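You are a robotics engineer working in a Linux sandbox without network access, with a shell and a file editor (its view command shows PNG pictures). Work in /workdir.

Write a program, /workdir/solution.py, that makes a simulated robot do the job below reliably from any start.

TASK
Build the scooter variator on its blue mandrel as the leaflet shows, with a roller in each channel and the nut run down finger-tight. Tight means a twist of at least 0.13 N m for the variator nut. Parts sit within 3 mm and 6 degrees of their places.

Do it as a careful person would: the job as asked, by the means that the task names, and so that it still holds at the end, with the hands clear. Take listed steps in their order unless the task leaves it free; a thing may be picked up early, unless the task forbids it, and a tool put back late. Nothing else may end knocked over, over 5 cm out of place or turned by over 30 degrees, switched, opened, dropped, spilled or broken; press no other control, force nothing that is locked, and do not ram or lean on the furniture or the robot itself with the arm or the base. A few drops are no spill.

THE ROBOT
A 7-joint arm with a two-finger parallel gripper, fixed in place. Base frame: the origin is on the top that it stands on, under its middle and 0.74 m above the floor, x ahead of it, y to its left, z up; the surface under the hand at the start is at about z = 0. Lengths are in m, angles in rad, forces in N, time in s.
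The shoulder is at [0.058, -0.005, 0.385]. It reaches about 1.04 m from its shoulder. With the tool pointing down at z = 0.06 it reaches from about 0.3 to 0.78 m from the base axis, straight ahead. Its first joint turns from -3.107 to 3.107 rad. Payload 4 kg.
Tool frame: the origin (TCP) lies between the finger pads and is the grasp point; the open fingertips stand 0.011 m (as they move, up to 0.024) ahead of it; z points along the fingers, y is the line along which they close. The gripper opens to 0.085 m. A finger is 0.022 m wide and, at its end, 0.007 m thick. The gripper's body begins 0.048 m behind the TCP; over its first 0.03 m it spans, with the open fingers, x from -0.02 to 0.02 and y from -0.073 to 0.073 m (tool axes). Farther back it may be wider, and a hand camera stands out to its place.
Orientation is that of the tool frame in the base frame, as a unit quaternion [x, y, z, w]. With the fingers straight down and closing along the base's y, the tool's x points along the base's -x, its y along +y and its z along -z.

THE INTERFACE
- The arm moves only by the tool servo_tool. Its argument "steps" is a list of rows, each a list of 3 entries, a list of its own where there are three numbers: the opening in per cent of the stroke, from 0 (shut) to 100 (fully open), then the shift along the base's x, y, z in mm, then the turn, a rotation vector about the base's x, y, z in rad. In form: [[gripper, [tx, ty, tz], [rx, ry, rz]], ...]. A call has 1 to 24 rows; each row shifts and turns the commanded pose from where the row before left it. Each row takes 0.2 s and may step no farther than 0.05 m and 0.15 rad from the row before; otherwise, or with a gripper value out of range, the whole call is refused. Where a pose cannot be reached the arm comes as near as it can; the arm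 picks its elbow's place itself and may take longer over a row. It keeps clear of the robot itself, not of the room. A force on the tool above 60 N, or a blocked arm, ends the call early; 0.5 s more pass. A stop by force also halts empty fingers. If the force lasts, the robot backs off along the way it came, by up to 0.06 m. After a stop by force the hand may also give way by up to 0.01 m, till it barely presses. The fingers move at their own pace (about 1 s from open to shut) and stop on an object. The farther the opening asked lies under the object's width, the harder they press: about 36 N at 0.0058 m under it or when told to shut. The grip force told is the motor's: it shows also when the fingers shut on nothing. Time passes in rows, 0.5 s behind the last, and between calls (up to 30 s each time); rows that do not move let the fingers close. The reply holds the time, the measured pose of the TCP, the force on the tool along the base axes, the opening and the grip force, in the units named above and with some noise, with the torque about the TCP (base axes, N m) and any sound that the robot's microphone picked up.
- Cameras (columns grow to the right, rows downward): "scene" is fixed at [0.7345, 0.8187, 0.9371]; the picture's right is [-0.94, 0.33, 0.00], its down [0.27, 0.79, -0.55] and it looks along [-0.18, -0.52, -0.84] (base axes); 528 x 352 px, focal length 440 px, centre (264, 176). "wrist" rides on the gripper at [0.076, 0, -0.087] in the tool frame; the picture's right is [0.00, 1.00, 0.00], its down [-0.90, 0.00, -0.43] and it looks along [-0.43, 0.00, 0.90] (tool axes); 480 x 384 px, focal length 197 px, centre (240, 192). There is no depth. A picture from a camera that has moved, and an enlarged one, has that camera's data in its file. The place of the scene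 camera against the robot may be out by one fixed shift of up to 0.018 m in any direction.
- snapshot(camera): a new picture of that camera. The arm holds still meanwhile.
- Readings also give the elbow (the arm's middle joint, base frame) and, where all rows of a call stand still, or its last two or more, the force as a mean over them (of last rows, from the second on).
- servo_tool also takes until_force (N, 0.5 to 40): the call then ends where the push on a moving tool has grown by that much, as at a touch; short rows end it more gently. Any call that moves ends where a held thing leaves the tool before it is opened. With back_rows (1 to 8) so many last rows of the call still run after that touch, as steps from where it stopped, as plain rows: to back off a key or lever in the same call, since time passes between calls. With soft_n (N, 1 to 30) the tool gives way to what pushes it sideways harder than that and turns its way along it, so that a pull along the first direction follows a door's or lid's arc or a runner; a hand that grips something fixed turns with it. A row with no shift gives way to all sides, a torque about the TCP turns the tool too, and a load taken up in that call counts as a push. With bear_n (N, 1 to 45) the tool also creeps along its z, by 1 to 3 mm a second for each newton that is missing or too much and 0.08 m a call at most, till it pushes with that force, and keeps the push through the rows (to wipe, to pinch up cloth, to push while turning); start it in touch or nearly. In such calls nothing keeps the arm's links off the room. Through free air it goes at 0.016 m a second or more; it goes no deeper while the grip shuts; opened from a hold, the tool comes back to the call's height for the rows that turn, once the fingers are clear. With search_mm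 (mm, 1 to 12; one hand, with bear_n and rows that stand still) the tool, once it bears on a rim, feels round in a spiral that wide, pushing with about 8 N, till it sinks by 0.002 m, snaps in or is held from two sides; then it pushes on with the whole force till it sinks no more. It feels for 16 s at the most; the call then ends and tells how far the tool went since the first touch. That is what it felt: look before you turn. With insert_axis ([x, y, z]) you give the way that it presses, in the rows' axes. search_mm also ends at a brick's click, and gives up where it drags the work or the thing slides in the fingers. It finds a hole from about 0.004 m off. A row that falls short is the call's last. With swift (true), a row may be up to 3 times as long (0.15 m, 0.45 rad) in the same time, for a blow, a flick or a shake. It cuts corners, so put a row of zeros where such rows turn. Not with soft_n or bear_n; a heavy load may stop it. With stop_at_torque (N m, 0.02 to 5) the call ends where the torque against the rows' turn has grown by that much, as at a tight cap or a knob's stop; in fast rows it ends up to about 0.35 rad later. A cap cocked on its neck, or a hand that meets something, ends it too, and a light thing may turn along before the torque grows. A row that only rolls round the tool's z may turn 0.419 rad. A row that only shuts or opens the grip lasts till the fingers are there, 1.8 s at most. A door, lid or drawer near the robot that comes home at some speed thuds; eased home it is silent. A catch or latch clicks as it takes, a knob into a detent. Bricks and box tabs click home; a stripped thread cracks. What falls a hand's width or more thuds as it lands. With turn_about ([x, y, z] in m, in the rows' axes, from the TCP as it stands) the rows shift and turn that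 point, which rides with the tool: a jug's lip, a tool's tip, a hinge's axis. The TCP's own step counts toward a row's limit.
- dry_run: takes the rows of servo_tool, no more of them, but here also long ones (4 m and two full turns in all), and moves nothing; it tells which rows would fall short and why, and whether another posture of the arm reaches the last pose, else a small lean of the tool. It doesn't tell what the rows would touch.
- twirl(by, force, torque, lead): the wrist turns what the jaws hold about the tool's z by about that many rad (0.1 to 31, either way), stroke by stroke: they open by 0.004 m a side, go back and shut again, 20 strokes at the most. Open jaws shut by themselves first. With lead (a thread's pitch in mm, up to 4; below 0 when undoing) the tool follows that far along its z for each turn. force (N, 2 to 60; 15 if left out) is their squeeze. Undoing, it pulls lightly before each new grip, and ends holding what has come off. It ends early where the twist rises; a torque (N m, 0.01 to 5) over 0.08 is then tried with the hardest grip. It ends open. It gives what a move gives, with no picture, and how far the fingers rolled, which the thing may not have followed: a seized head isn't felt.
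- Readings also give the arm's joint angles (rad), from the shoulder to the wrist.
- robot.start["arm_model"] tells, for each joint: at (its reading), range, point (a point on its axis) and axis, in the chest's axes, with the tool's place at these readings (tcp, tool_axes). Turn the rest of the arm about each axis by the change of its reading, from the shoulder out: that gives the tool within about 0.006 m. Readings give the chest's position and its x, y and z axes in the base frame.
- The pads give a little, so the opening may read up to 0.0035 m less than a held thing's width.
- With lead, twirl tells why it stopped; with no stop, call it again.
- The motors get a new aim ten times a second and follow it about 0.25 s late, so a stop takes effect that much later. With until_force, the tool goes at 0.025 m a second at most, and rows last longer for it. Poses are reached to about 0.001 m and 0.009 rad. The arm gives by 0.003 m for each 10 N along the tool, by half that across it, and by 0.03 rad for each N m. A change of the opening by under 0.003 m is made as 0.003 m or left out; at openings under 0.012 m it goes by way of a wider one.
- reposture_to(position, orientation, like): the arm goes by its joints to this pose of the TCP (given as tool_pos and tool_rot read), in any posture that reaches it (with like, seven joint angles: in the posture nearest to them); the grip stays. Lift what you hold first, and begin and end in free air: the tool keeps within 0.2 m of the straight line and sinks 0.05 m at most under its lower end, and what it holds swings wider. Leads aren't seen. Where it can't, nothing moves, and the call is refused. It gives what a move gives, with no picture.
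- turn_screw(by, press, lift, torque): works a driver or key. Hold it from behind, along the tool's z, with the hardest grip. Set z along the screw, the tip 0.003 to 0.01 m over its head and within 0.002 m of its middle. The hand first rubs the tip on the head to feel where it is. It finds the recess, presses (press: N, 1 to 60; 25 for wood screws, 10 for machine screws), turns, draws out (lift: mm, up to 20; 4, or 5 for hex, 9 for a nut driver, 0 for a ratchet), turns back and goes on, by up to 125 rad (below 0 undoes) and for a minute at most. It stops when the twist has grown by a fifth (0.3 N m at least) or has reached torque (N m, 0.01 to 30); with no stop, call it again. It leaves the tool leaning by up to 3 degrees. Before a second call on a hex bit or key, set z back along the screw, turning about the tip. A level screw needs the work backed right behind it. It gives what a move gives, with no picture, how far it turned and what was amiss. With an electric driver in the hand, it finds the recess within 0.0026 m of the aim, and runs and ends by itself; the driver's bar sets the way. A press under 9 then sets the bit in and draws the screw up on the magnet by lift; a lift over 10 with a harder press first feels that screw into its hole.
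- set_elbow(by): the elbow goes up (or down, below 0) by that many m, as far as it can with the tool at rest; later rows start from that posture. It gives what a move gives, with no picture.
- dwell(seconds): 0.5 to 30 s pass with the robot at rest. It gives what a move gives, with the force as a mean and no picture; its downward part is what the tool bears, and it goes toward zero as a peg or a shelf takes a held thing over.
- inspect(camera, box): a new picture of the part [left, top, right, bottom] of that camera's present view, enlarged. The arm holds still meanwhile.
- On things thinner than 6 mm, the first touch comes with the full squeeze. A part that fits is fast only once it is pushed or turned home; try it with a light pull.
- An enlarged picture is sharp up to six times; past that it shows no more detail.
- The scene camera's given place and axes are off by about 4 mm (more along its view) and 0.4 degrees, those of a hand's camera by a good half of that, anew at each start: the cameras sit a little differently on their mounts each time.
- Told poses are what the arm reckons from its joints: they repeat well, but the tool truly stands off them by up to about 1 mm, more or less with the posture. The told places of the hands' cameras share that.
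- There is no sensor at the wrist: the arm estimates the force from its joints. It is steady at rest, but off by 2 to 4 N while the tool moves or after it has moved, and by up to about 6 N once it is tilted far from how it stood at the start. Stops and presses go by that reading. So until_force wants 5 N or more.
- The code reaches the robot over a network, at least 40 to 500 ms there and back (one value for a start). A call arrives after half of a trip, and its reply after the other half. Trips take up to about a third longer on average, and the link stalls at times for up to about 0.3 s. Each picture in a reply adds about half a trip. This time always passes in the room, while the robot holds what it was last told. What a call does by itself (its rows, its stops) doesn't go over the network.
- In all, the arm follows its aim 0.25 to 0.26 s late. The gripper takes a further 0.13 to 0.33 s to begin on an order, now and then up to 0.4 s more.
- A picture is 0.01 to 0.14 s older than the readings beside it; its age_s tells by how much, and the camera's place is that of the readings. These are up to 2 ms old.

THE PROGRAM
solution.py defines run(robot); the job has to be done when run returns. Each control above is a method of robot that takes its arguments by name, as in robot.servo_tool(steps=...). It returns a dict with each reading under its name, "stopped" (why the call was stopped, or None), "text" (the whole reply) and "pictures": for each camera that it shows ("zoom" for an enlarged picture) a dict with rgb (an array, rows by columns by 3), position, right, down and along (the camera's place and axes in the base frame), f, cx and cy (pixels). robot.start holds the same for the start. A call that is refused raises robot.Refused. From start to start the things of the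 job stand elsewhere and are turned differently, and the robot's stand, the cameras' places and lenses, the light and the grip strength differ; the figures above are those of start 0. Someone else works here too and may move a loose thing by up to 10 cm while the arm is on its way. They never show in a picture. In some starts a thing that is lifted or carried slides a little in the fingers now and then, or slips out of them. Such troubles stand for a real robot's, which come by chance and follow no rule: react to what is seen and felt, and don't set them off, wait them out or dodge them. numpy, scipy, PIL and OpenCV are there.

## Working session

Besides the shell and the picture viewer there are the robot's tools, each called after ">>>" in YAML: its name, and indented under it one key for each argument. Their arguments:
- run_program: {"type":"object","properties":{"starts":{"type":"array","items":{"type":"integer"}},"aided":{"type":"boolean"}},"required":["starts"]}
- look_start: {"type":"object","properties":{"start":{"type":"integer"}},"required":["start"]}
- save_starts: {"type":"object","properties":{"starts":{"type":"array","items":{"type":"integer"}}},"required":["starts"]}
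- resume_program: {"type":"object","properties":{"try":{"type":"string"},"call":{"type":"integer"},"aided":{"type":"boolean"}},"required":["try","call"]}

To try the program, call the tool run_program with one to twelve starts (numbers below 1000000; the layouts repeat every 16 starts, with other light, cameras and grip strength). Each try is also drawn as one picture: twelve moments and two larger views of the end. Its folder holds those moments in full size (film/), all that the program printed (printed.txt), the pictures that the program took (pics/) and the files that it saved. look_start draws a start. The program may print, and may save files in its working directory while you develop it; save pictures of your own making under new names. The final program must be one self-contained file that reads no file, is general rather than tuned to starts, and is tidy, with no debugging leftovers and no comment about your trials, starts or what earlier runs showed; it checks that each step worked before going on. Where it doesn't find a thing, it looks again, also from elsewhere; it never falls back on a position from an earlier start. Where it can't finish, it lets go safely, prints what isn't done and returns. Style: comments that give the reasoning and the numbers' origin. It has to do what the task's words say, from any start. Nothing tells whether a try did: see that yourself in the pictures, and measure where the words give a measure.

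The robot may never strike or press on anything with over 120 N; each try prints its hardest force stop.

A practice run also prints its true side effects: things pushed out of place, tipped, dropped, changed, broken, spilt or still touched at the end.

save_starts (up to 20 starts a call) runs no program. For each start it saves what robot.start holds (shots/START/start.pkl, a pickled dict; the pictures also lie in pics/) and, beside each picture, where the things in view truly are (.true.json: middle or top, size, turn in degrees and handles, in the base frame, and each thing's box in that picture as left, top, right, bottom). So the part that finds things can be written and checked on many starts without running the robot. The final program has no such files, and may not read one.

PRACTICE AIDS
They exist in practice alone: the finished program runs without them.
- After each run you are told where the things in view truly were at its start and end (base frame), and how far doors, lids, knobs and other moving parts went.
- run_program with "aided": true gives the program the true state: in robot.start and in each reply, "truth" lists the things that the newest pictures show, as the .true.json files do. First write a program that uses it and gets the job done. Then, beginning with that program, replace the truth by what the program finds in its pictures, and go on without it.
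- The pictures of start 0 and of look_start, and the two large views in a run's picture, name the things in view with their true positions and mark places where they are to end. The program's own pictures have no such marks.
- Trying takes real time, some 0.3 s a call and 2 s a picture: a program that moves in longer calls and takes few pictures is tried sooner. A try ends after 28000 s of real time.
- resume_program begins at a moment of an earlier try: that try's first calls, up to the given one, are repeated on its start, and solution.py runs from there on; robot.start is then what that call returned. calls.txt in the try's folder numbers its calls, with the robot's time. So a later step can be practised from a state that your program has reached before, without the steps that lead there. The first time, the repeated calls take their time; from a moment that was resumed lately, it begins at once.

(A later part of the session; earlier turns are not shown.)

View /workdir/pics/a.png

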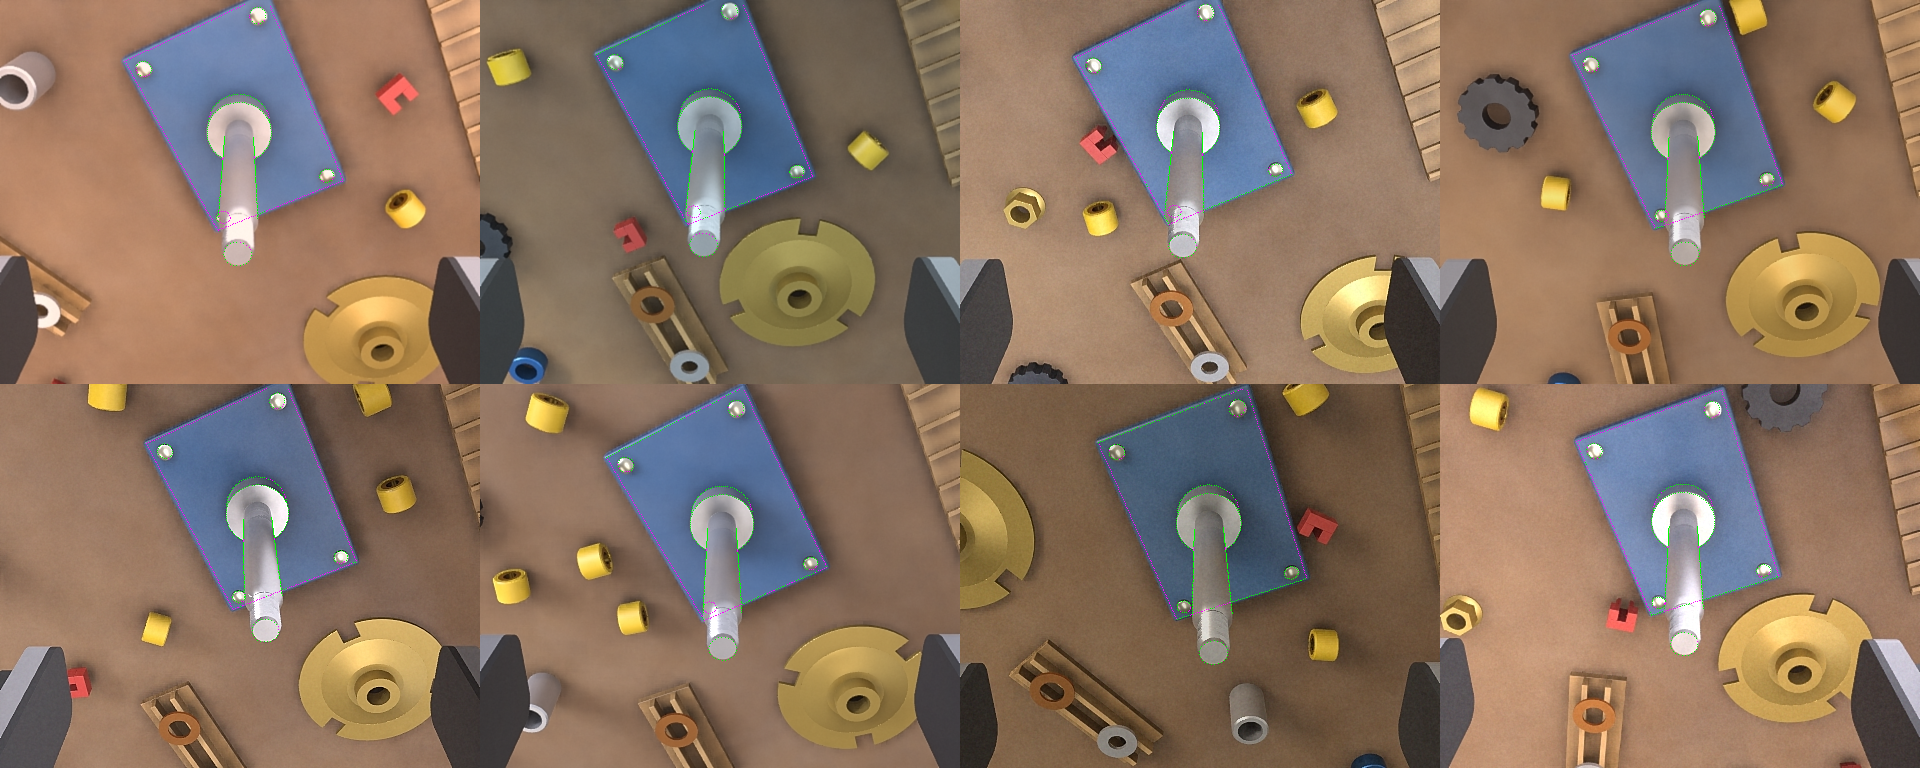

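```bash
cd /workdir; ls . src dev; wc -l src/*.py dev/*.py
```

```text
.:
dev
mont.py
pics
runs
shots
solution.py
src
start0

dev:
base.py
col.py
e1.py
e2.py
e3.py
e4.py
e5.py
m1.py
m2.py
m3.py
meas.py
off.py
t_cal.py

src:
10_head.py
20_arm.py
30_parts.py
40_vision.py
  111 src/10_head.py
  152 src/20_arm.py
  180 src/30_parts.py
  258 src/40_vision.py
   87 dev/base.py
   21 dev/col.py
   17 dev/e1.py
   22 dev/e2.py
   25 dev/e3.py
   34 dev/e4.py
   34 dev/e5.py
   29 dev/m1.py
   31 dev/m2.py
   41 dev/m3.py
   44 dev/meas.py
   34 dev/off.py
   15 dev/t_cal.py
 1135 total
```

```bash
cd /workdir; cat src/10_head.py src/20_arm.py
```

```text
"""Builds the scooter variator on its mandrel, in the order of the leaflet.

The hand camera maps the bench and is calibrated on the mandrel. Each part is then found by
fitting its edges in close-ups, gripped, measured again in the fingers, lowered under a force
guard and checked in its place. A part that was moved, slid or fell is looked for and taken again.

Lengths are in m and angles in rad; part drawings are in mm. A part's frame has its origin in
the middle of its underside. The sizes were measured in enlarged pictures from several sides.
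"""
import itertools
from functools import cached_property

import cv2
import numpy as np
from scipy import ndimage
from scipy.optimize import least_squares
from scipy.spatial.transform import Rotation

MM = 1e-3
DEG = np.pi / 180
UP = np.array([0.0, 0.0, 1.0])


class Setback(Exception):
    """A step did not work out; the part is looked for and the step is tried again."""


class GiveUp(Exception):
    """The job can't be finished."""


# ---------------------------------------------------------------------------------------------
# Geometry
# ---------------------------------------------------------------------------------------------

def wrap(angle, period=2 * np.pi):
    return (angle + period / 2) % period - period / 2


def heading(angle):
    return np.array([np.cos(angle), np.sin(angle), 0.0])


def bearing(vector):
    return float(np.arctan2(vector[1], vector[0]))


def unit(vectors):
    return vectors / np.maximum(np.linalg.norm(vectors, axis=-1, keepdims=True), 1e-12)


def turn(rotvec):
    return Rotation.from_rotvec(rotvec).as_matrix()


def flat_distance(a, b):
    return float(np.hypot(a[0] - b[0], a[1] - b[1]))


class Pose:
    """A rigid placement: position p and rotation R."""

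    def __init__(self, p, R=np.eye(3)):
        self.p, self.R = np.array(p, float), np.array(R, float)

    def __matmul__(self, other):
        return Pose(self.p + self.R @ other.p, self.R @ other.R)

    def inverse(self):
        return Pose(-self.R.T @ self.p, self.R.T)

    def apply(self, points):
        return np.asarray(points) @ self.R.T + self.p

    def local(self, points):
        return (np.asarray(points) - self.p) @ self.R

    def shifted(self, shift):
        return Pose(self.p + shift, self.R)

    def turned(self, rotvec, about):
        R = turn(rotvec)
        return Pose(about + R @ (self.p - about), R @ self.R)

    @property
    def yaw(self):
        return bearing(self.R[:, 0])

    @property
    def lean(self):
        """The angle between the frame's z and the vertical."""
        return float(np.arccos(np.clip(self.R[2, 2], -1, 1)))


def upright(p, yaw=0.0):
    return Pose(p, turn(yaw * UP))


def tool_axes(yaw, tilt=0.0):
    """Fingers down and closing level, the camera's side toward yaw. Tilt swings the fingertips
    toward that side, which brings the camera over them."""
    side = heading(yaw)
    return np.column_stack([side * np.cos(tilt) + UP * np.sin(tilt), np.cross(side, UP),
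                            side * np.sin(tilt) - UP * np.cos(tilt)])


def tool_angles(R):
    """The yaw and tilt that tool_axes takes."""
    side = np.cross(UP, R[:, 1])
    return bearing(side), float(np.arctan2(R[:, 2] @ side, -R[2, 2]))


# ---------------------------------------------------------------------------------------------
# The hand and the arm
# ---------------------------------------------------------------------------------------------

STROKE = 0.085
CAMERA_AT = np.array([0.076, 0.0, -0.087])   # tool frame, from the data sheet
CAMERA_DIP = np.arctan2(0.43, 0.90)          # at this tilt the camera looks straight down
PAD_HALF_WIDTH = 0.011
PALM_Z = -0.048


def tip_z(width):
    """How far the fingertips stand ahead of the TCP; felt by touching the bench."""
    return float(np.interp(width, [0, 0.025, 0.04, 0.051, 0.07, STROKE],
                           [0.0243, 0.0243, 0.0229, 0.021, 0.0165, 0.0112]))


def hand_boxes(width):
    """The hand as boxes (low corner, high corner) in the tool frame, from side views of it."""
    w, t = width / 2 / MM, tip_z(width) / MM
    elbow = np.interp(width, [0, STROKE], [60, 74])
    finger = [((-11, w, t - 38), (11, w + 7, t)),                  # pad
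              ((-11, w + 5, t - 42), (11, w + 14, t - 9)),         # its holder
              ((-19.5, max(w - 3, 5), t - 58), (19.5, w + 24, t - 42)),
              ((-19.5, 9, -50), (19.5, (w + 24 + elbow) / 2, t - 58))]
    boxes = finger + [((lo[0], -hi[1], lo[2]), (hi[0], -lo[1], hi[2])) for lo, hi in finger]
    boxes += [((-20, -elbow, -100), (20, elbow, PALM_Z / MM)),     # palm and linkage
              ((-39, -42, -145), (39, 42, -78)),                   # motor housing
              ((-54, -20, -129), (-30, 20, -88)),                  # box opposite the camera
              ((38, -20, -126), (104, 20, -90)),                   # camera and bracket
              ((0, -48, -182), (89, 48, -148)),                    # the wrist's own sensor head
              ((-46, -46, -330), (46, 46, -140))]                  # wrist
    return np.array(boxes, float) * MM


def hand_points(width):
    """Points on the hand's skin for clearance checks, closest together on the fingers."""
    points = []
    for lo, hi in hand_boxes(width):
        spacing = 0.004 if hi[2] > -0.005 else 0.009 if hi[2] > -0.06 else 0.015
        axes = [np.linspace(a, b, int(np.ceil((b - a) / spacing)) + 1) for a, b in zip(lo, hi)]
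        grid = np.stack(np.meshgrid(*axes), -1).reshape(-1, 3)
        points.append(grid[(np.isclose(grid, lo) | np.isclose(grid, hi)).any(1)])
    return np.vstack(points)


class Arm:
    """Moves the tool and keeps the newest readings."""

    def __init__(self, robot):
        self.robot, self.reading = robot, robot.start
        self.opening = 100.0
        model = robot.start["arm_model"]
        joints = np.array(model["point"]) + robot.start["chest position"]
        self.shoulder = np.array([*joints[0, :2], joints[1, 2]])
        self.upper_arm = np.linalg.norm(joints[3] - joints[1])
        self.forearm = np.linalg.norm(joints[5] - joints[3])
        self.hand_length = np.linalg.norm(np.subtract(model["tcp"], model["point"][5]))
        self.limits = np.array(model["range"])

    def call(self, control, **arguments):
        reply = getattr(self.robot, control)(**arguments)
        if "tool_pos" in reply:
            self.reading = reply
        return reply

    @property
    def tool(self):
        return Pose(self.reading["tool_pos"],
                    Rotation.from_quat(self.reading["tool_rot"]).as_matrix())

    @property
    def width(self):
        return self.reading["width"]

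    def polar(self, point):
        """Distance and bearing from the first joint's axis."""
        return flat_distance(point, self.shoulder), bearing(np.asarray(point) - self.shoulder)

    def at_polar(self, radius, azimuth, z):
        return np.array([*(self.shoulder + radius * heading(azimuth))[:2], z])

    def posture(self, tool):
        """Joint angles with the elbow up, or None where the pose is too near a joint's end."""
        wrist = tool.p - self.hand_length * tool.R[:, 2]
        radius, azimuth = self.polar(wrist)
        height, a, b = wrist[2] - self.shoulder[2], self.upper_arm, self.forearm
        cosine = (radius ** 2 + height ** 2 - a * a - b * b) / (2 * a * b)
        # The elbow keeps 0.3 rad from straight and 0.1 rad from its stop.
        if not np.cos(self.limits[3, 1] - 0.1) < cosine < np.cos(0.3):
            return None
        elbow = np.arccos(cosine)
        lift = np.arctan2(radius, height) - np.arctan2(b * np.sin(elbow), a + b * cosine)
        forearm = turn(azimuth * UP) @ turn([0, lift + elbow, 0])
        R = forearm.T @ tool.R
        roll = wrap(np.arctan2(R[1, 2], R[0, 2]), np.pi)
        R = turn(-roll * UP) @ R
        bend = np.arctan2(R[0, 2], R[2, 2])
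        R = turn([0, -bend, 0]) @ R
        spin = wrap(np.pi - bearing(R[:, 0]))
        joints = np.array([azimuth, lift, 0.0, elbow, -roll, bend, spin])
        return joints if (np.abs(joints) < self.limits[:, 1] - 0.1).all() else None

    def follow(self, poses, **options):
        """Runs through the poses, one row each. Returns why it stopped early, or None."""
        rows, last = [], self.tool
        for pose in poses:
            rows.append([self.opening, ((pose.p - last.p) / MM).tolist(),
                         Rotation.from_matrix(pose.R @ last.R.T).as_rotvec().tolist()])
            last = pose
        for first in range(0, len(rows), 24):
            stopped = self.call("servo_tool", steps=rows[first:first + 24], **options)["stopped"]
            if stopped:
                return stopped
        return None

    @staticmethod
    def line(start, goal, step=0.03):
        rotvec = Rotation.from_matrix(goal.R @ start.R.T).as_rotvec()
        count = int(max(np.linalg.norm(goal.p - start.p) / step, np.linalg.norm(rotvec) / 0.12)) + 1
        return [Pose(start.p + (goal.p - start.p) * k / count, turn(rotvec * k / count) @ start.R)
                for k in range(1, count + 1)]

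    def arc(self, start, goal, step=0.04):
        """Poses on a sweep round the first joint. Yaw is blended against the arm's own bearing,
        so the last joint never has to pass its stop."""
        def coordinates(pose):
            radius, azimuth = self.polar(pose.p)
            yaw, tilt = tool_angles(pose.R)
            return np.array([radius, azimuth, pose.p[2], wrap(yaw - azimuth), tilt])

        first = coordinates(start)
        change = coordinates(goal) - first
        length = np.linalg.norm(change[:3] * [1, first[0] + max(change[0], 0), 1])
        angle = np.hypot(change[1] + change[3], change[4])
        count = int(max(length / step, angle / 0.13)) + 1
        path = [first + change * k / count for k in range(1, count + 1)]
        return [Pose(self.at_polar(r, az, z), tool_axes(az + yaw, tilt))
                for r, az, z, yaw, tilt in path]

    def move(self, goal, step=0.03, **options):
        return self.follow(self.line(self.tool, goal, step), **options)

    def set_width(self, width):
        self.opening = float(np.clip(100 * width / STROKE, 0, 100))
        self.call("servo_tool", steps=[[self.opening, [0, 0, 0], [0, 0, 0]]])

    def reposture(self, tool):
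        self.call("reposture_to", position=tool.p.tolist(), like=self.posture(tool).tolist(),
                  orientation=Rotation.from_matrix(tool.R).as_quat().tolist())
```

```bash
cd /workdir; cat src/30_parts.py src/40_vision.py
```

```text
# ---------------------------------------------------------------------------------------------
# Drawings of the parts (mm)
# ---------------------------------------------------------------------------------------------

def circle(radius, z, centre=(0, 0)):
    angles = np.linspace(0, 2 * np.pi, 97)
    return np.column_stack([centre[0] + radius * np.cos(angles),
                            centre[1] + radius * np.sin(angles), np.full(97, z)])


def loop(corners, z):
    return np.array([(x, y, z) for x, y in [*corners, corners[0]]], float)


def around(lines, count):
    """The lines, repeated so many times round the z axis."""
    return [np.asarray(line, float) @ turn(UP * 2 * np.pi * k / count).T
            for k in range(count) for line in lines]


def uprights(corners, low, high):
    return [[(x, y, low), (x, y, high)] for x, y in corners]


class Part:
    """A part's edges, to fit to pictures, and its solids, to tell what hides them.

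    rings: (inner radius, outer radius below, outer radius above, z below, z above)
    boxes: (low corner, high corner, yaw)
    walls: (radius, z below, z above) of cylinders, whose outline depends on the view
    period: the turn after which the part looks the same; 0 if it is round
    """

    def __init__(self, name, radius, height, edges, rings=(), boxes=(), walls=(), period=0.0):
        self.name, self.period = name, period
        self.radius, self.height = radius * MM, height * MM
        self.middle = UP * self.height / 2
        self.rings, self.walls = np.array(rings, float) * MM, np.array(walls, float) * MM
        self.boxes = [(np.array(lo) * MM, np.array(hi) * MM, turn(UP * yaw))
                      for lo, hi, yaw in boxes]
        self.spacing = 0.5 + radius / 40
        samples = [self.sample(np.asarray(line, float)) for line in edges]
        self.points, self.tangents = (np.vstack(column) for column in zip(*samples))

    def sample(self, line):
        steps = np.diff(line, axis=0)
        along = np.r_[0, np.cumsum(np.linalg.norm(steps, axis=1))]
        count = max(int(along[-1] / self.spacing), 1)
        at = (np.arange(count) + 0.5) * along[-1] / count
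        points = np.column_stack([np.interp(at, along, line[:, k]) for k in range(3)])
        return points * MM, unit(steps[np.searchsorted(along, at) - 1])

    def outline(self, eye):
        """All edge points and tangents, with the walls' outlines as seen from eye."""
        pieces = [(self.points, self.tangents)]
        for radius, low, high in self.walls:
            distance = np.hypot(eye[0], eye[1])
            if distance > 1.5 * radius:
                for side in (-1, 1):
                    foot = radius * heading(bearing(eye) + side * np.arccos(radius / distance))
                    pieces.append(self.sample(np.array([foot + low * UP, foot + high * UP]) / MM))
        return (np.vstack(column) for column in zip(*pieces))

    def contains(self, points, grow=0.0):
        inside = np.zeros(points.shape[:-1], bool)
        radius, z = np.hypot(points[..., 0], points[..., 1]), points[..., 2]
        for inner, below, above, low, high in self.rings:
            outer = np.interp(z, [low, high], [below, above])
            inside |= ((z > low - grow) & (z < high + grow) & (radius < outer + grow)
                       & (radius >= inner - grow if inner else True))
        for low, high, R in self.boxes:
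            local = points @ R
            inside |= ((local > low - grow) & (local < high + grow)).all(-1)
        return inside


def ring_part(name, bore, radius, height, chamfer=0.0):
    edges = [circle(r, z) for r in (bore, radius - chamfer) for z in (0, height)]
    if chamfer:
        edges += [circle(radius, chamfer), circle(radius, height - chamfer)]
    rings = [(bore, radius, radius, chamfer, height - chamfer),
             (bore, radius - chamfer, radius - chamfer, 0, height)]
    return Part(name, radius, height, edges, rings, walls=[(radius, chamfer, height - chamfer)])


def make_mandrel():
    plate = [(-60.5, -43), (60.5, -43), (60.5, 43), (-60.5, 43)]
    screws = [circle(4.3, 9.3, (x, y)) for x in (-52.5, 52.5) for y in (-35, 35)]
    edges = [loop(plate, 7.5), circle(18.1, 23.6), circle(18.1, 8), circle(5.1, 146.9), *screws]
    rings = [(0, 18.1, 18.1, 8, 23.6), (0, 8, 8, 23, 122.3), (0, 8, 6, 122.3, 126),
             (0, 6, 6, 126, 144), (0, 5.1, 5.1, 143, 146.9)]
    return Part("mandrel", 30, 146.9, edges, rings, [((-60.5, -43, 0), (60.5, 43, 7.5), 0)],
                [(8, 30, 122)], np.pi)


def make_dog():
    def tooth(z):
        return [r * heading(angle * DEG) + z * UP for r, angle in
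                ((20.4, -15), (20.4, -10.7), (22.7, -6.7), (22.7, 6.7), (20.4, 10.7), (20.4, 15))]

    edges = [circle(8.4, 10), circle(8.4, 0), *around([tooth(10), tooth(0)], 12)]
    teeth = [((20, -2.7, 0), (22.5, 2.7, 10), k * 30 * DEG) for k in range(12)]
    return Part("starter dog", 22.7, 10, edges, [(8.4, 20.4, 20.4, 0, 10)], teeth, period=30 * DEG)


def make_finned_face():
    edges = [circle(58.2, 10), circle(15.1, 31), circle(8.2, 31), circle(15.1, 21)]
    rings = [(8.2, 58.2, 58.2, 0, 10), (8.2, 58.2, 15.1, 10, 21), (8.2, 15.1, 15.1, 20, 31)]
    return Part("finned drive face", 58.2, 31, edges, rings)


def make_sliding_face():
    """The three posts stand at yaw 0, 120 and 240 degrees, the six channels at 30, 90 and on."""
    post = [(48.3, -2.3), (58, -2.3), (58, 2.3), (48.3, 2.3)]
    ribs = [[(y, 19, 21.7), (y, 54, 21.7)] for y in (-10.3, -8.8, 8.8, 10.3)]
    edges = [circle(58.2, 26), circle(55.2, 26), circle(18.1, 32), circle(14, 32), circle(12.2, 32),
             *around(ribs, 6), *around(uprights(post, 26.5, 39), 3),
             *around([loop([(49, -1.3), (58, -1.3), (58, 1.3), (49, 1.3)], 42)], 3)]
    rings = [(12.2, 18.1, 18.1, 0, 32), (55.2, 58.2, 58.2, 10, 26), (12.2, 18, 58, 0, 10)]
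    posts = [((48.3, -2.3, 10), (58, 2.3, 40.5), k * 120 * DEG) for k in range(3)]
    return Part("sliding face", 58.2, 42, edges, rings, posts, period=120 * DEG)


def make_ramp_plate():
    """The three notches lie at yaw 0, 120 and 240 degrees."""
    rim = [54.2 * heading(angle * DEG) + 2.8 * UP for angle in np.linspace(6.85, 113.15, 40)]
    notch = [(53.8, -6.45, 2.8), (42, -6.45, 2.8), (42, 6.45, 2.8), (53.8, 6.45, 2.8)]
    edges = [circle(15.1, 17), circle(8.2, 17), circle(15.1, 6.6), *around([rim, notch], 3)]
    rings = [(8.2, 42, 42, 0, 2.8), (8.2, 38.4, 20, 2.8, 6.6), (8.2, 15.1, 15.1, 6, 17)]
    rim_solid = [((40, -14, 0), (52, 14, 2.8), (angle + k * 120) * DEG)
                 for k in range(3) for angle in (26, 48, 72, 94)]
    return Part("ramp plate", 54.2, 17, edges, rings, rim_solid, period=120 * DEG)


def make_guide():
    """The slot for the post opens toward +x. The head overhangs the foot on three sides."""
    head = [(7, 2.85), (7, 9), (-7, 9), (-7, -9), (7, -9), (7, -2.85), (-0.3, -2.85), (-0.3, 2.85)]
    foot = [(7, 2.85), (7, 6.15), (-5, 6.15), (-5, -6.15), (7, -6.15), (7, -2.85)]
    sole = [(7, 2.85), (7, 5), (-3.9, 5), (-3.9, -5), (7, -5), (7, -2.85), (-0.3, -2.85),
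            (-0.3, 2.85)]
    edges = [loop(head, 16), loop(sole, 0), [(x, y, 7) for x, y in [(7, 6.15), *head[1:5], foot[4]]],
             *uprights(head, 7, 16), *uprights(foot, 2.7, 7)]
    boxes = [((-7, -9, 7), (-0.3, 9, 16), 0), ((-7, 2.85, 7), (7, 9, 16), 0),
             ((-7, -9, 7), (7, -2.85, 16), 0), ((-4.5, -5.6, 0), (-0.3, 5.6, 8), 0),
             ((-4.5, 2.85, 0), (7, 5.6, 8), 0), ((-4.5, -5.6, 0), (7, -2.85, 8), 0)]
    return Part("slide guide", 11.4, 16, edges, boxes=boxes, period=2 * np.pi)


def make_roller():
    edges = [circle(r, z) for r, z in ((10, 0.8), (10, 14.2), (6.5, 0), (6.5, 15))]
    return Part("roller", 10, 15, edges, [(3, 10, 10, 0.8, 14.2), (3, 9.2, 9.2, 0, 15)],
                walls=[(10, 0.8, 14.2)])


def make_nut():
    """19 mm across its flats, which face yaw 0, 60 and on."""
    corners = [11 * heading((30 + 60 * k) * DEG)[:2] for k in range(6)]
    edges = [loop(corners, 13), circle(6.3, 13), circle(6.3, 0), circle(13.1, 1),
             *uprights(corners, 3, 13)]
    flats = [((6.3, -5.5, 0), (9.5, 5.5, 13), k * 60 * DEG) for k in range(6)]
    return Part("nut", 13.1, 13, edges, [(6.3, 13.1, 13.1, 0, 1), (6.3, 13.1, 9.5, 1, 3),
                                         (6.3, 9.5, 9.5, 0, 13)], flats, period=60 * DEG)


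def make_rest():
    """The two rails that shim and washer lie on, for 30 mm to either side along x."""
    edges = [[(-30, y, 14), (30, y, 14)] for y in (-9.5, -6, 6, 9.5)]
    edges += [[(-30, y, 4), (30, y, 4)] for y in (-20, 20)]
    return Part("rest", 20, 14, edges, period=np.pi)


MANDREL, REST = make_mandrel(), make_rest()
DOG, FINNED, SLIDING, RAMP = make_dog(), make_finned_face(), make_sliding_face(), make_ramp_plate()
GUIDE, ROLLER, NUT = make_guide(), make_roller(), make_nut()
SHIM = ring_part("copper shim", 8.25, 15.1, 2)
BOSS = ring_part("drive boss", 8.2, 12, 35, chamfer=0.9)
COLLAR = ring_part("spacer collar", 8.25, 13, 12, chamfer=0.5)
WASHER = ring_part("washer", 6.3, 14.1, 2.5)


# ---------------------------------------------------------------------------------------------
# Pictures, and fitting parts to them
# ---------------------------------------------------------------------------------------------

DIRECTIONS = 12     # edge directions are told apart in steps of 15 degrees


class Picture:
    """A picture of the hand camera, with the hand's pose and opening at that moment."""

    def __init__(self, raw, tool, width, mount):
        self.rgb = raw["rgb"].astype(np.float32)
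        axes = np.column_stack([raw["right"], raw["down"], raw["along"]])
        self.told = Pose(raw["position"], Rotation.from_matrix(axes).as_matrix())
        self.camera = self.told @ mount
        self.f, self.centre = raw["f"], np.array([raw["cx"], raw["cy"]]) - 0.5
        self.size = np.array(self.rgb.shape[1::-1])
        self.tool, self.width = tool, width

    def project(self, points):
        local = self.camera.local(points)
        return self.centre + self.f * local[..., :2] / np.maximum(local[..., 2:], 1e-3)

    def ray(self, pixel):
        return unit(self.camera.R @ np.r_[(np.asarray(pixel) - self.centre) / self.f, 1.0])

    def on_plane(self, pixel, z):
        ray = self.ray(pixel)
        return self.camera.p + ray * (z - self.camera.p[2]) / min(ray[2], -0.05)

    def pixel_size(self, point):
        return self.camera.local(point)[2] / self.f

    def plane_map(self, origin, cell, z):
        """The homography from the cells of a level grid at height z to this picture."""
        lens = np.array([[self.f, 0, self.centre[0]], [0, self.f, self.centre[1]], [0, 0, 1]])
        corner = np.array([*origin, z]) - self.camera.p
        return lens @ self.camera.R.T @ np.column_stack([[cell, 0, 0], [0, cell, 0], corner])

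    def shows(self, points, border=4):
        """Which points lie in the frame and not behind the hand."""
        points = np.atleast_2d(points)
        pixels = self.project(points)
        seen = ((pixels > border) & (pixels < self.size - 1 - border)).all(-1)
        start = self.tool.local(points)
        way = self.tool.local(self.camera.p) - start
        way[np.abs(way) < 1e-9] = 1e-9
        for low, high in hand_boxes(self.width)[:9]:
            a, b = (low - 0.0008 - start) / way, (high + 0.0008 - start) / way
            enter, leave = np.minimum(a, b).max(-1), np.maximum(a, b).min(-1)
            seen &= ~((enter < leave) & (leave > 0) & (enter < 1))
        return seen

    @cached_property
    def smooth(self):
        return cv2.GaussianBlur(self.rgb, (0, 0), 1.0)

    @cached_property
    def gradient(self):
        """Per pixel and colour, the change per pixel to the right and downward."""
        return np.dstack([cv2.Sobel(self.smooth, cv2.CV_32F, 1, 0) / 8,
                          cv2.Sobel(self.smooth, cv2.CV_32F, 0, 1) / 8])

    @cached_property
    def noise(self):
        """Most of any picture is flat, so the median gradient is its grain."""
        return max(float(np.median(np.linalg.norm(self.gradient, axis=2))), 0.4)

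    @cached_property
    def edge_maps(self):
        """For each direction of the normal, how surely a pixel lies on such an edge (0 to 1)."""
        right, down = self.gradient[..., :3], self.gradient[..., 3:]
        xx, yy, xy = (right * right).sum(2), (down * down).sum(2), (right * down).sum(2)
        strength, angle = np.sqrt(xx + yy), 0.5 * np.arctan2(2 * xy, xx - yy)
        rows, columns = np.indices(strength.shape, np.float32)
        ridge = np.ones(strength.shape, bool)
        for side in (-1, 1):
            ridge &= strength >= cv2.remap(strength, columns + side * np.cos(angle),
                                           rows + side * np.sin(angle), cv2.INTER_LINEAR)
        sure = ridge * np.clip((strength / self.noise - 2) / 2.5, 0, 1)
        return [(sure * (np.abs(wrap(angle - k * np.pi / DIRECTIONS, np.pi)) < 0.3))
                .astype(np.float32) for k in range(DIRECTIONS)]

    @cached_property
    def chroma(self):
        """log(red / green) and log(blue / green), which light and shade leave alone."""
        log = np.log(cv2.GaussianBlur(self.rgb, (0, 0), 0.8) + 4)
        return log[..., [0, 2]] - log[..., [1]]


def visible_edges(picture, part, pose, others=()):
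    """The part's edge points that the picture can show, and their tangents, in the part's frame.
    others are (part, pose) pairs that may stand in the way."""
    eye = pose.local(picture.camera.p)
    points, tangents = part.outline(eye)
    keep = picture.shows(pose.apply(points))
    points, tangents = points[keep], tangents[keep]
    toward = unit(eye - points)
    keep = np.abs((toward * tangents).sum(1)) < 0.97
    sight = points[:, None] + toward[:, None] * np.geomspace(0.0006, 0.06, 22)[:, None]
    keep &= ~part.contains(sight, -0.0001).any(1)
    if others:
        sight = pose.apply(points[:, None] + toward[:, None] * np.arange(1, 140, 1.5)[:, None] * MM)
        for other, where in others:
            keep &= ~other.contains(where.local(sight), 0.0002).any(1)
    return points[keep], tangents[keep]


def edge_normals(picture, pose, points, tangents):
    pixels = picture.project(pose.apply(points))
    along = unit(picture.project(pose.apply(points + 1e-4 * tangents)) - pixels)
    return pixels, along[:, ::-1] * [-1, 1]


def match_edges(picture, pixels, normals, reach):
    """Along each normal, the offset of the likeliest edge within reach pixels, and its weight."""
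    steps = np.arange(-reach - 0.5, reach + 0.6, 0.5)
    at = (pixels[:, None] + steps[:, None] * normals[:, None]).astype(np.float32)
    right, down = (cv2.remap(np.ascontiguousarray(picture.gradient[..., k:k + 3]), at[..., 0],
                             at[..., 1], cv2.INTER_CUBIC) for k in (0, 3))
    nx, ny = normals[:, 0, None, None], normals[:, 1, None, None]
    across = np.linalg.norm(right * nx + down * ny, axis=2)
    along = np.linalg.norm(down * nx - right * ny, axis=2)[:, 1:-1]
    before, here, after = across[:, :-2], across[:, 1:-1], across[:, 2:]
    sure = np.clip((here / picture.noise - 1.8) / 2.5, 0, 1)
    sure *= (here >= before) & (here >= after) & (along < 0.6 * here)
    best = np.argmax(sure * here ** 0.3 * np.exp(-(steps[1:-1] / reach) ** 2), axis=1)
    index = np.arange(len(best)), best
    bend = np.minimum(before[index] - 2 * here[index] + after[index], -1e-6)
    peak = np.clip(0.5 * (before[index] - after[index]) / bend, -1, 1)
    return steps[1:-1][best] + 0.5 * peak, sure[index]


class Fit:
    """A part's pose with the share of its visible edges that were found, and their worth: the
    length of the edges found less 0.6 of those missed, to weigh rival poses and parts."""

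    def __init__(self, part, pose, share=0.0, worth=-np.inf):
        self.part, self.pose, self.share, self.worth = part, pose, share, worth

    @property
    def middle(self):
        return self.pose.apply(self.part.middle)


def refine(pictures, part, pose, spread, others=(), reaches=(6, 4, 3, 2, 2), prior=None):
    """Moves the pose till the part's edges lie on the pictures'. spread says how far it may
    leave prior (the starting pose if none): along x, y, z and about them."""
    prior = pose if prior is None else prior
    stiffness = 1 / np.array(spread, float)
    edges = [visible_edges(picture, part, pose, others) for picture in pictures]
    views = [(picture, *edge) for picture, edge in zip(pictures, edges) if len(edge[0]) > 10]
    if not views:
        return Fit(part, pose)
    for reach in reaches:
        middle = pose.apply(part.middle)
        rows = [np.diag(stiffness)]
        wanted = [stiffness * np.r_[prior.apply(part.middle) - middle,
                                    Rotation.from_matrix(prior.R @ pose.R.T).as_rotvec()]]
        terms = []
        for picture, points, tangents in views:
            pixels, normals = edge_normals(picture, pose, points, tangents)
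            offsets, sure = match_edges(picture, pixels, normals, reach)
            world = pose.apply(points)
            local = picture.camera.local(world)
            slope = np.column_stack([normals, -(normals * local[:, :2]).sum(1) / local[:, 2]])
            slope = slope @ picture.camera.R.T * picture.f / local[:, 2:]
            # Neighbouring edge points err alike, so a picture counts as 60 points of 0.5 pixels.
            terms.append((np.hstack([slope, np.cross(world - middle, slope)]), offsets,
                          sure * 60 / max(len(sure), 60) / 0.5 ** 2))
        slope, offsets, weights = (np.concatenate(column) for column in zip(*terms))
        step = np.zeros(6)
        for _ in range(4):
            root = np.sqrt(weights / (1 + ((offsets - slope @ step) / (0.3 * reach)) ** 2))
            step = np.linalg.lstsq(np.vstack([*rows, slope * root[:, None]]),
                                   np.concatenate([*wanted, offsets * root]), rcond=None)[0]
        pose = pose.turned(step[3:], middle).shifted(step[:3])
    found = total = 0.0
    for picture, points, tangents in views:
        offsets, sure = match_edges(picture, *edge_normals(picture, pose, points, tangents), 3)
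        found += (sure * np.exp(-(offsets / 1.8) ** 4)).sum()
        total += len(sure)
    return Fit(part, pose, found / total, (found - 0.6 * (total - found)) * part.spacing)


def search(picture, part, guesses, reach, others=(), keep=3):
    """Slides each guessed pose over the picture by up to reach (m), level with the bench.
    Returns the few poses whose edges match best."""
    middle = guesses[0].apply(part.middle)
    size = picture.pixel_size(middle)
    shrink = max(int(round(0.0005 / size)), 1)       # cells of about half a millimetre
    span = int(reach / size / shrink) + 1
    maps = []
    for edges in picture.edge_maps:
        cells = cv2.dilate(edges, np.ones((shrink + 1,) * 2))[::shrink, ::shrink]
        maps.append(np.pad(cv2.GaussianBlur(cells, (0, 0), 0.7), span))
    windows = np.lib.stride_tricks.sliding_window_view(np.array(maps), (2 * span + 1,) * 2, (1, 2))
    results = []
    for guess in guesses:
        points, tangents = visible_edges(picture, part, guess, others)
        if len(points) < 10:
            continue
        pixels, normals = edge_normals(picture, guess, points, tangents)
        bins = np.round(np.arctan2(normals[:, 1], normals[:, 0]) / np.pi * DIRECTIONS).astype(int)
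        column, row = np.minimum(np.round(pixels / shrink).astype(int),
                                 np.array(windows.shape[2:0:-1]) - 1).T
        score = windows[bins % DIRECTIONS, row, column].sum(0) - 0.25 * len(points)
        centre = guess.apply(part.middle)
        for _ in range(2):
            v, u = np.unravel_index(np.argmax(score), score.shape)
            pixel = picture.project(centre) + (np.array([u, v]) - span) * shrink
            results.append((score[v, u], guess.shifted(picture.on_plane(pixel, centre[2]) - centre)))
            score[max(v - 3, 0):v + 4, max(u - 3, 0):u + 4] = -np.inf
    return [pose for _, pose in sorted(results, key=lambda result: -result[0])[:keep]]


def spun(part, pose, period=None):
    """The pose turned about the vertical in steps that move the part's rim by about 1.5 mm."""
    period = part.period if period is None else period
    count = max(int(period * part.radius / 0.0015), 1)
    return [pose.turned(UP * period * k / count, pose.apply(part.middle)) for k in range(count)]


def best_fit(fits):
    return max(fits, key=lambda fit: fit.worth, default=None)


def calibrate(pictures, fits):
    """Finds how the camera truly sits on the hand from views of the mandrel from all round.
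    fits are the mandrel's poses in the single pictures. Returns the mount and the mandrel's pose."""
    matches = []
    for picture, fit in zip(pictures, fits):
        points, tangents = visible_edges(picture, MANDREL, fit.pose)
        # The plate's rounded edges shift with the view; screws, shoulder and shaft don't.
        sharp = points[:, 2] > 0.0078
        pixels, normals = edge_normals(picture, fit.pose, points[sharp], tangents[sharp])
        offsets, sure = match_edges(picture, pixels, normals, 2.5)
        good = sure > 0.5
        matches.append((points[sharp][good], (pixels + offsets[:, None] * normals)[good],
                        normals[good]))

    def unpack(x):
        return Pose(x[:3] * MM, turn(x[3:6] * MM)), upright(x[6:9] * MM, x[9] * MM)

    def residuals(x):
        mount, mandrel = unpack(x)
        errors = [x[:3] / 3, x[3:6] / 4]      # the data sheet's few mm and mrad
        for picture, (points, pixels, normals) in zip(pictures, matches):
            picture.camera = picture.told @ mount
            errors.append(((picture.project(mandrel.apply(points)) - pixels) * normals).sum(1))
        return np.concatenate(errors)

    start = np.r_[np.zeros(6), fits[0].pose.p / MM, fits[0].pose.yaw / MM]
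    solution = least_squares(residuals, start, loss="soft_l1").x
    residuals(solution)
    return unpack(solution)
```

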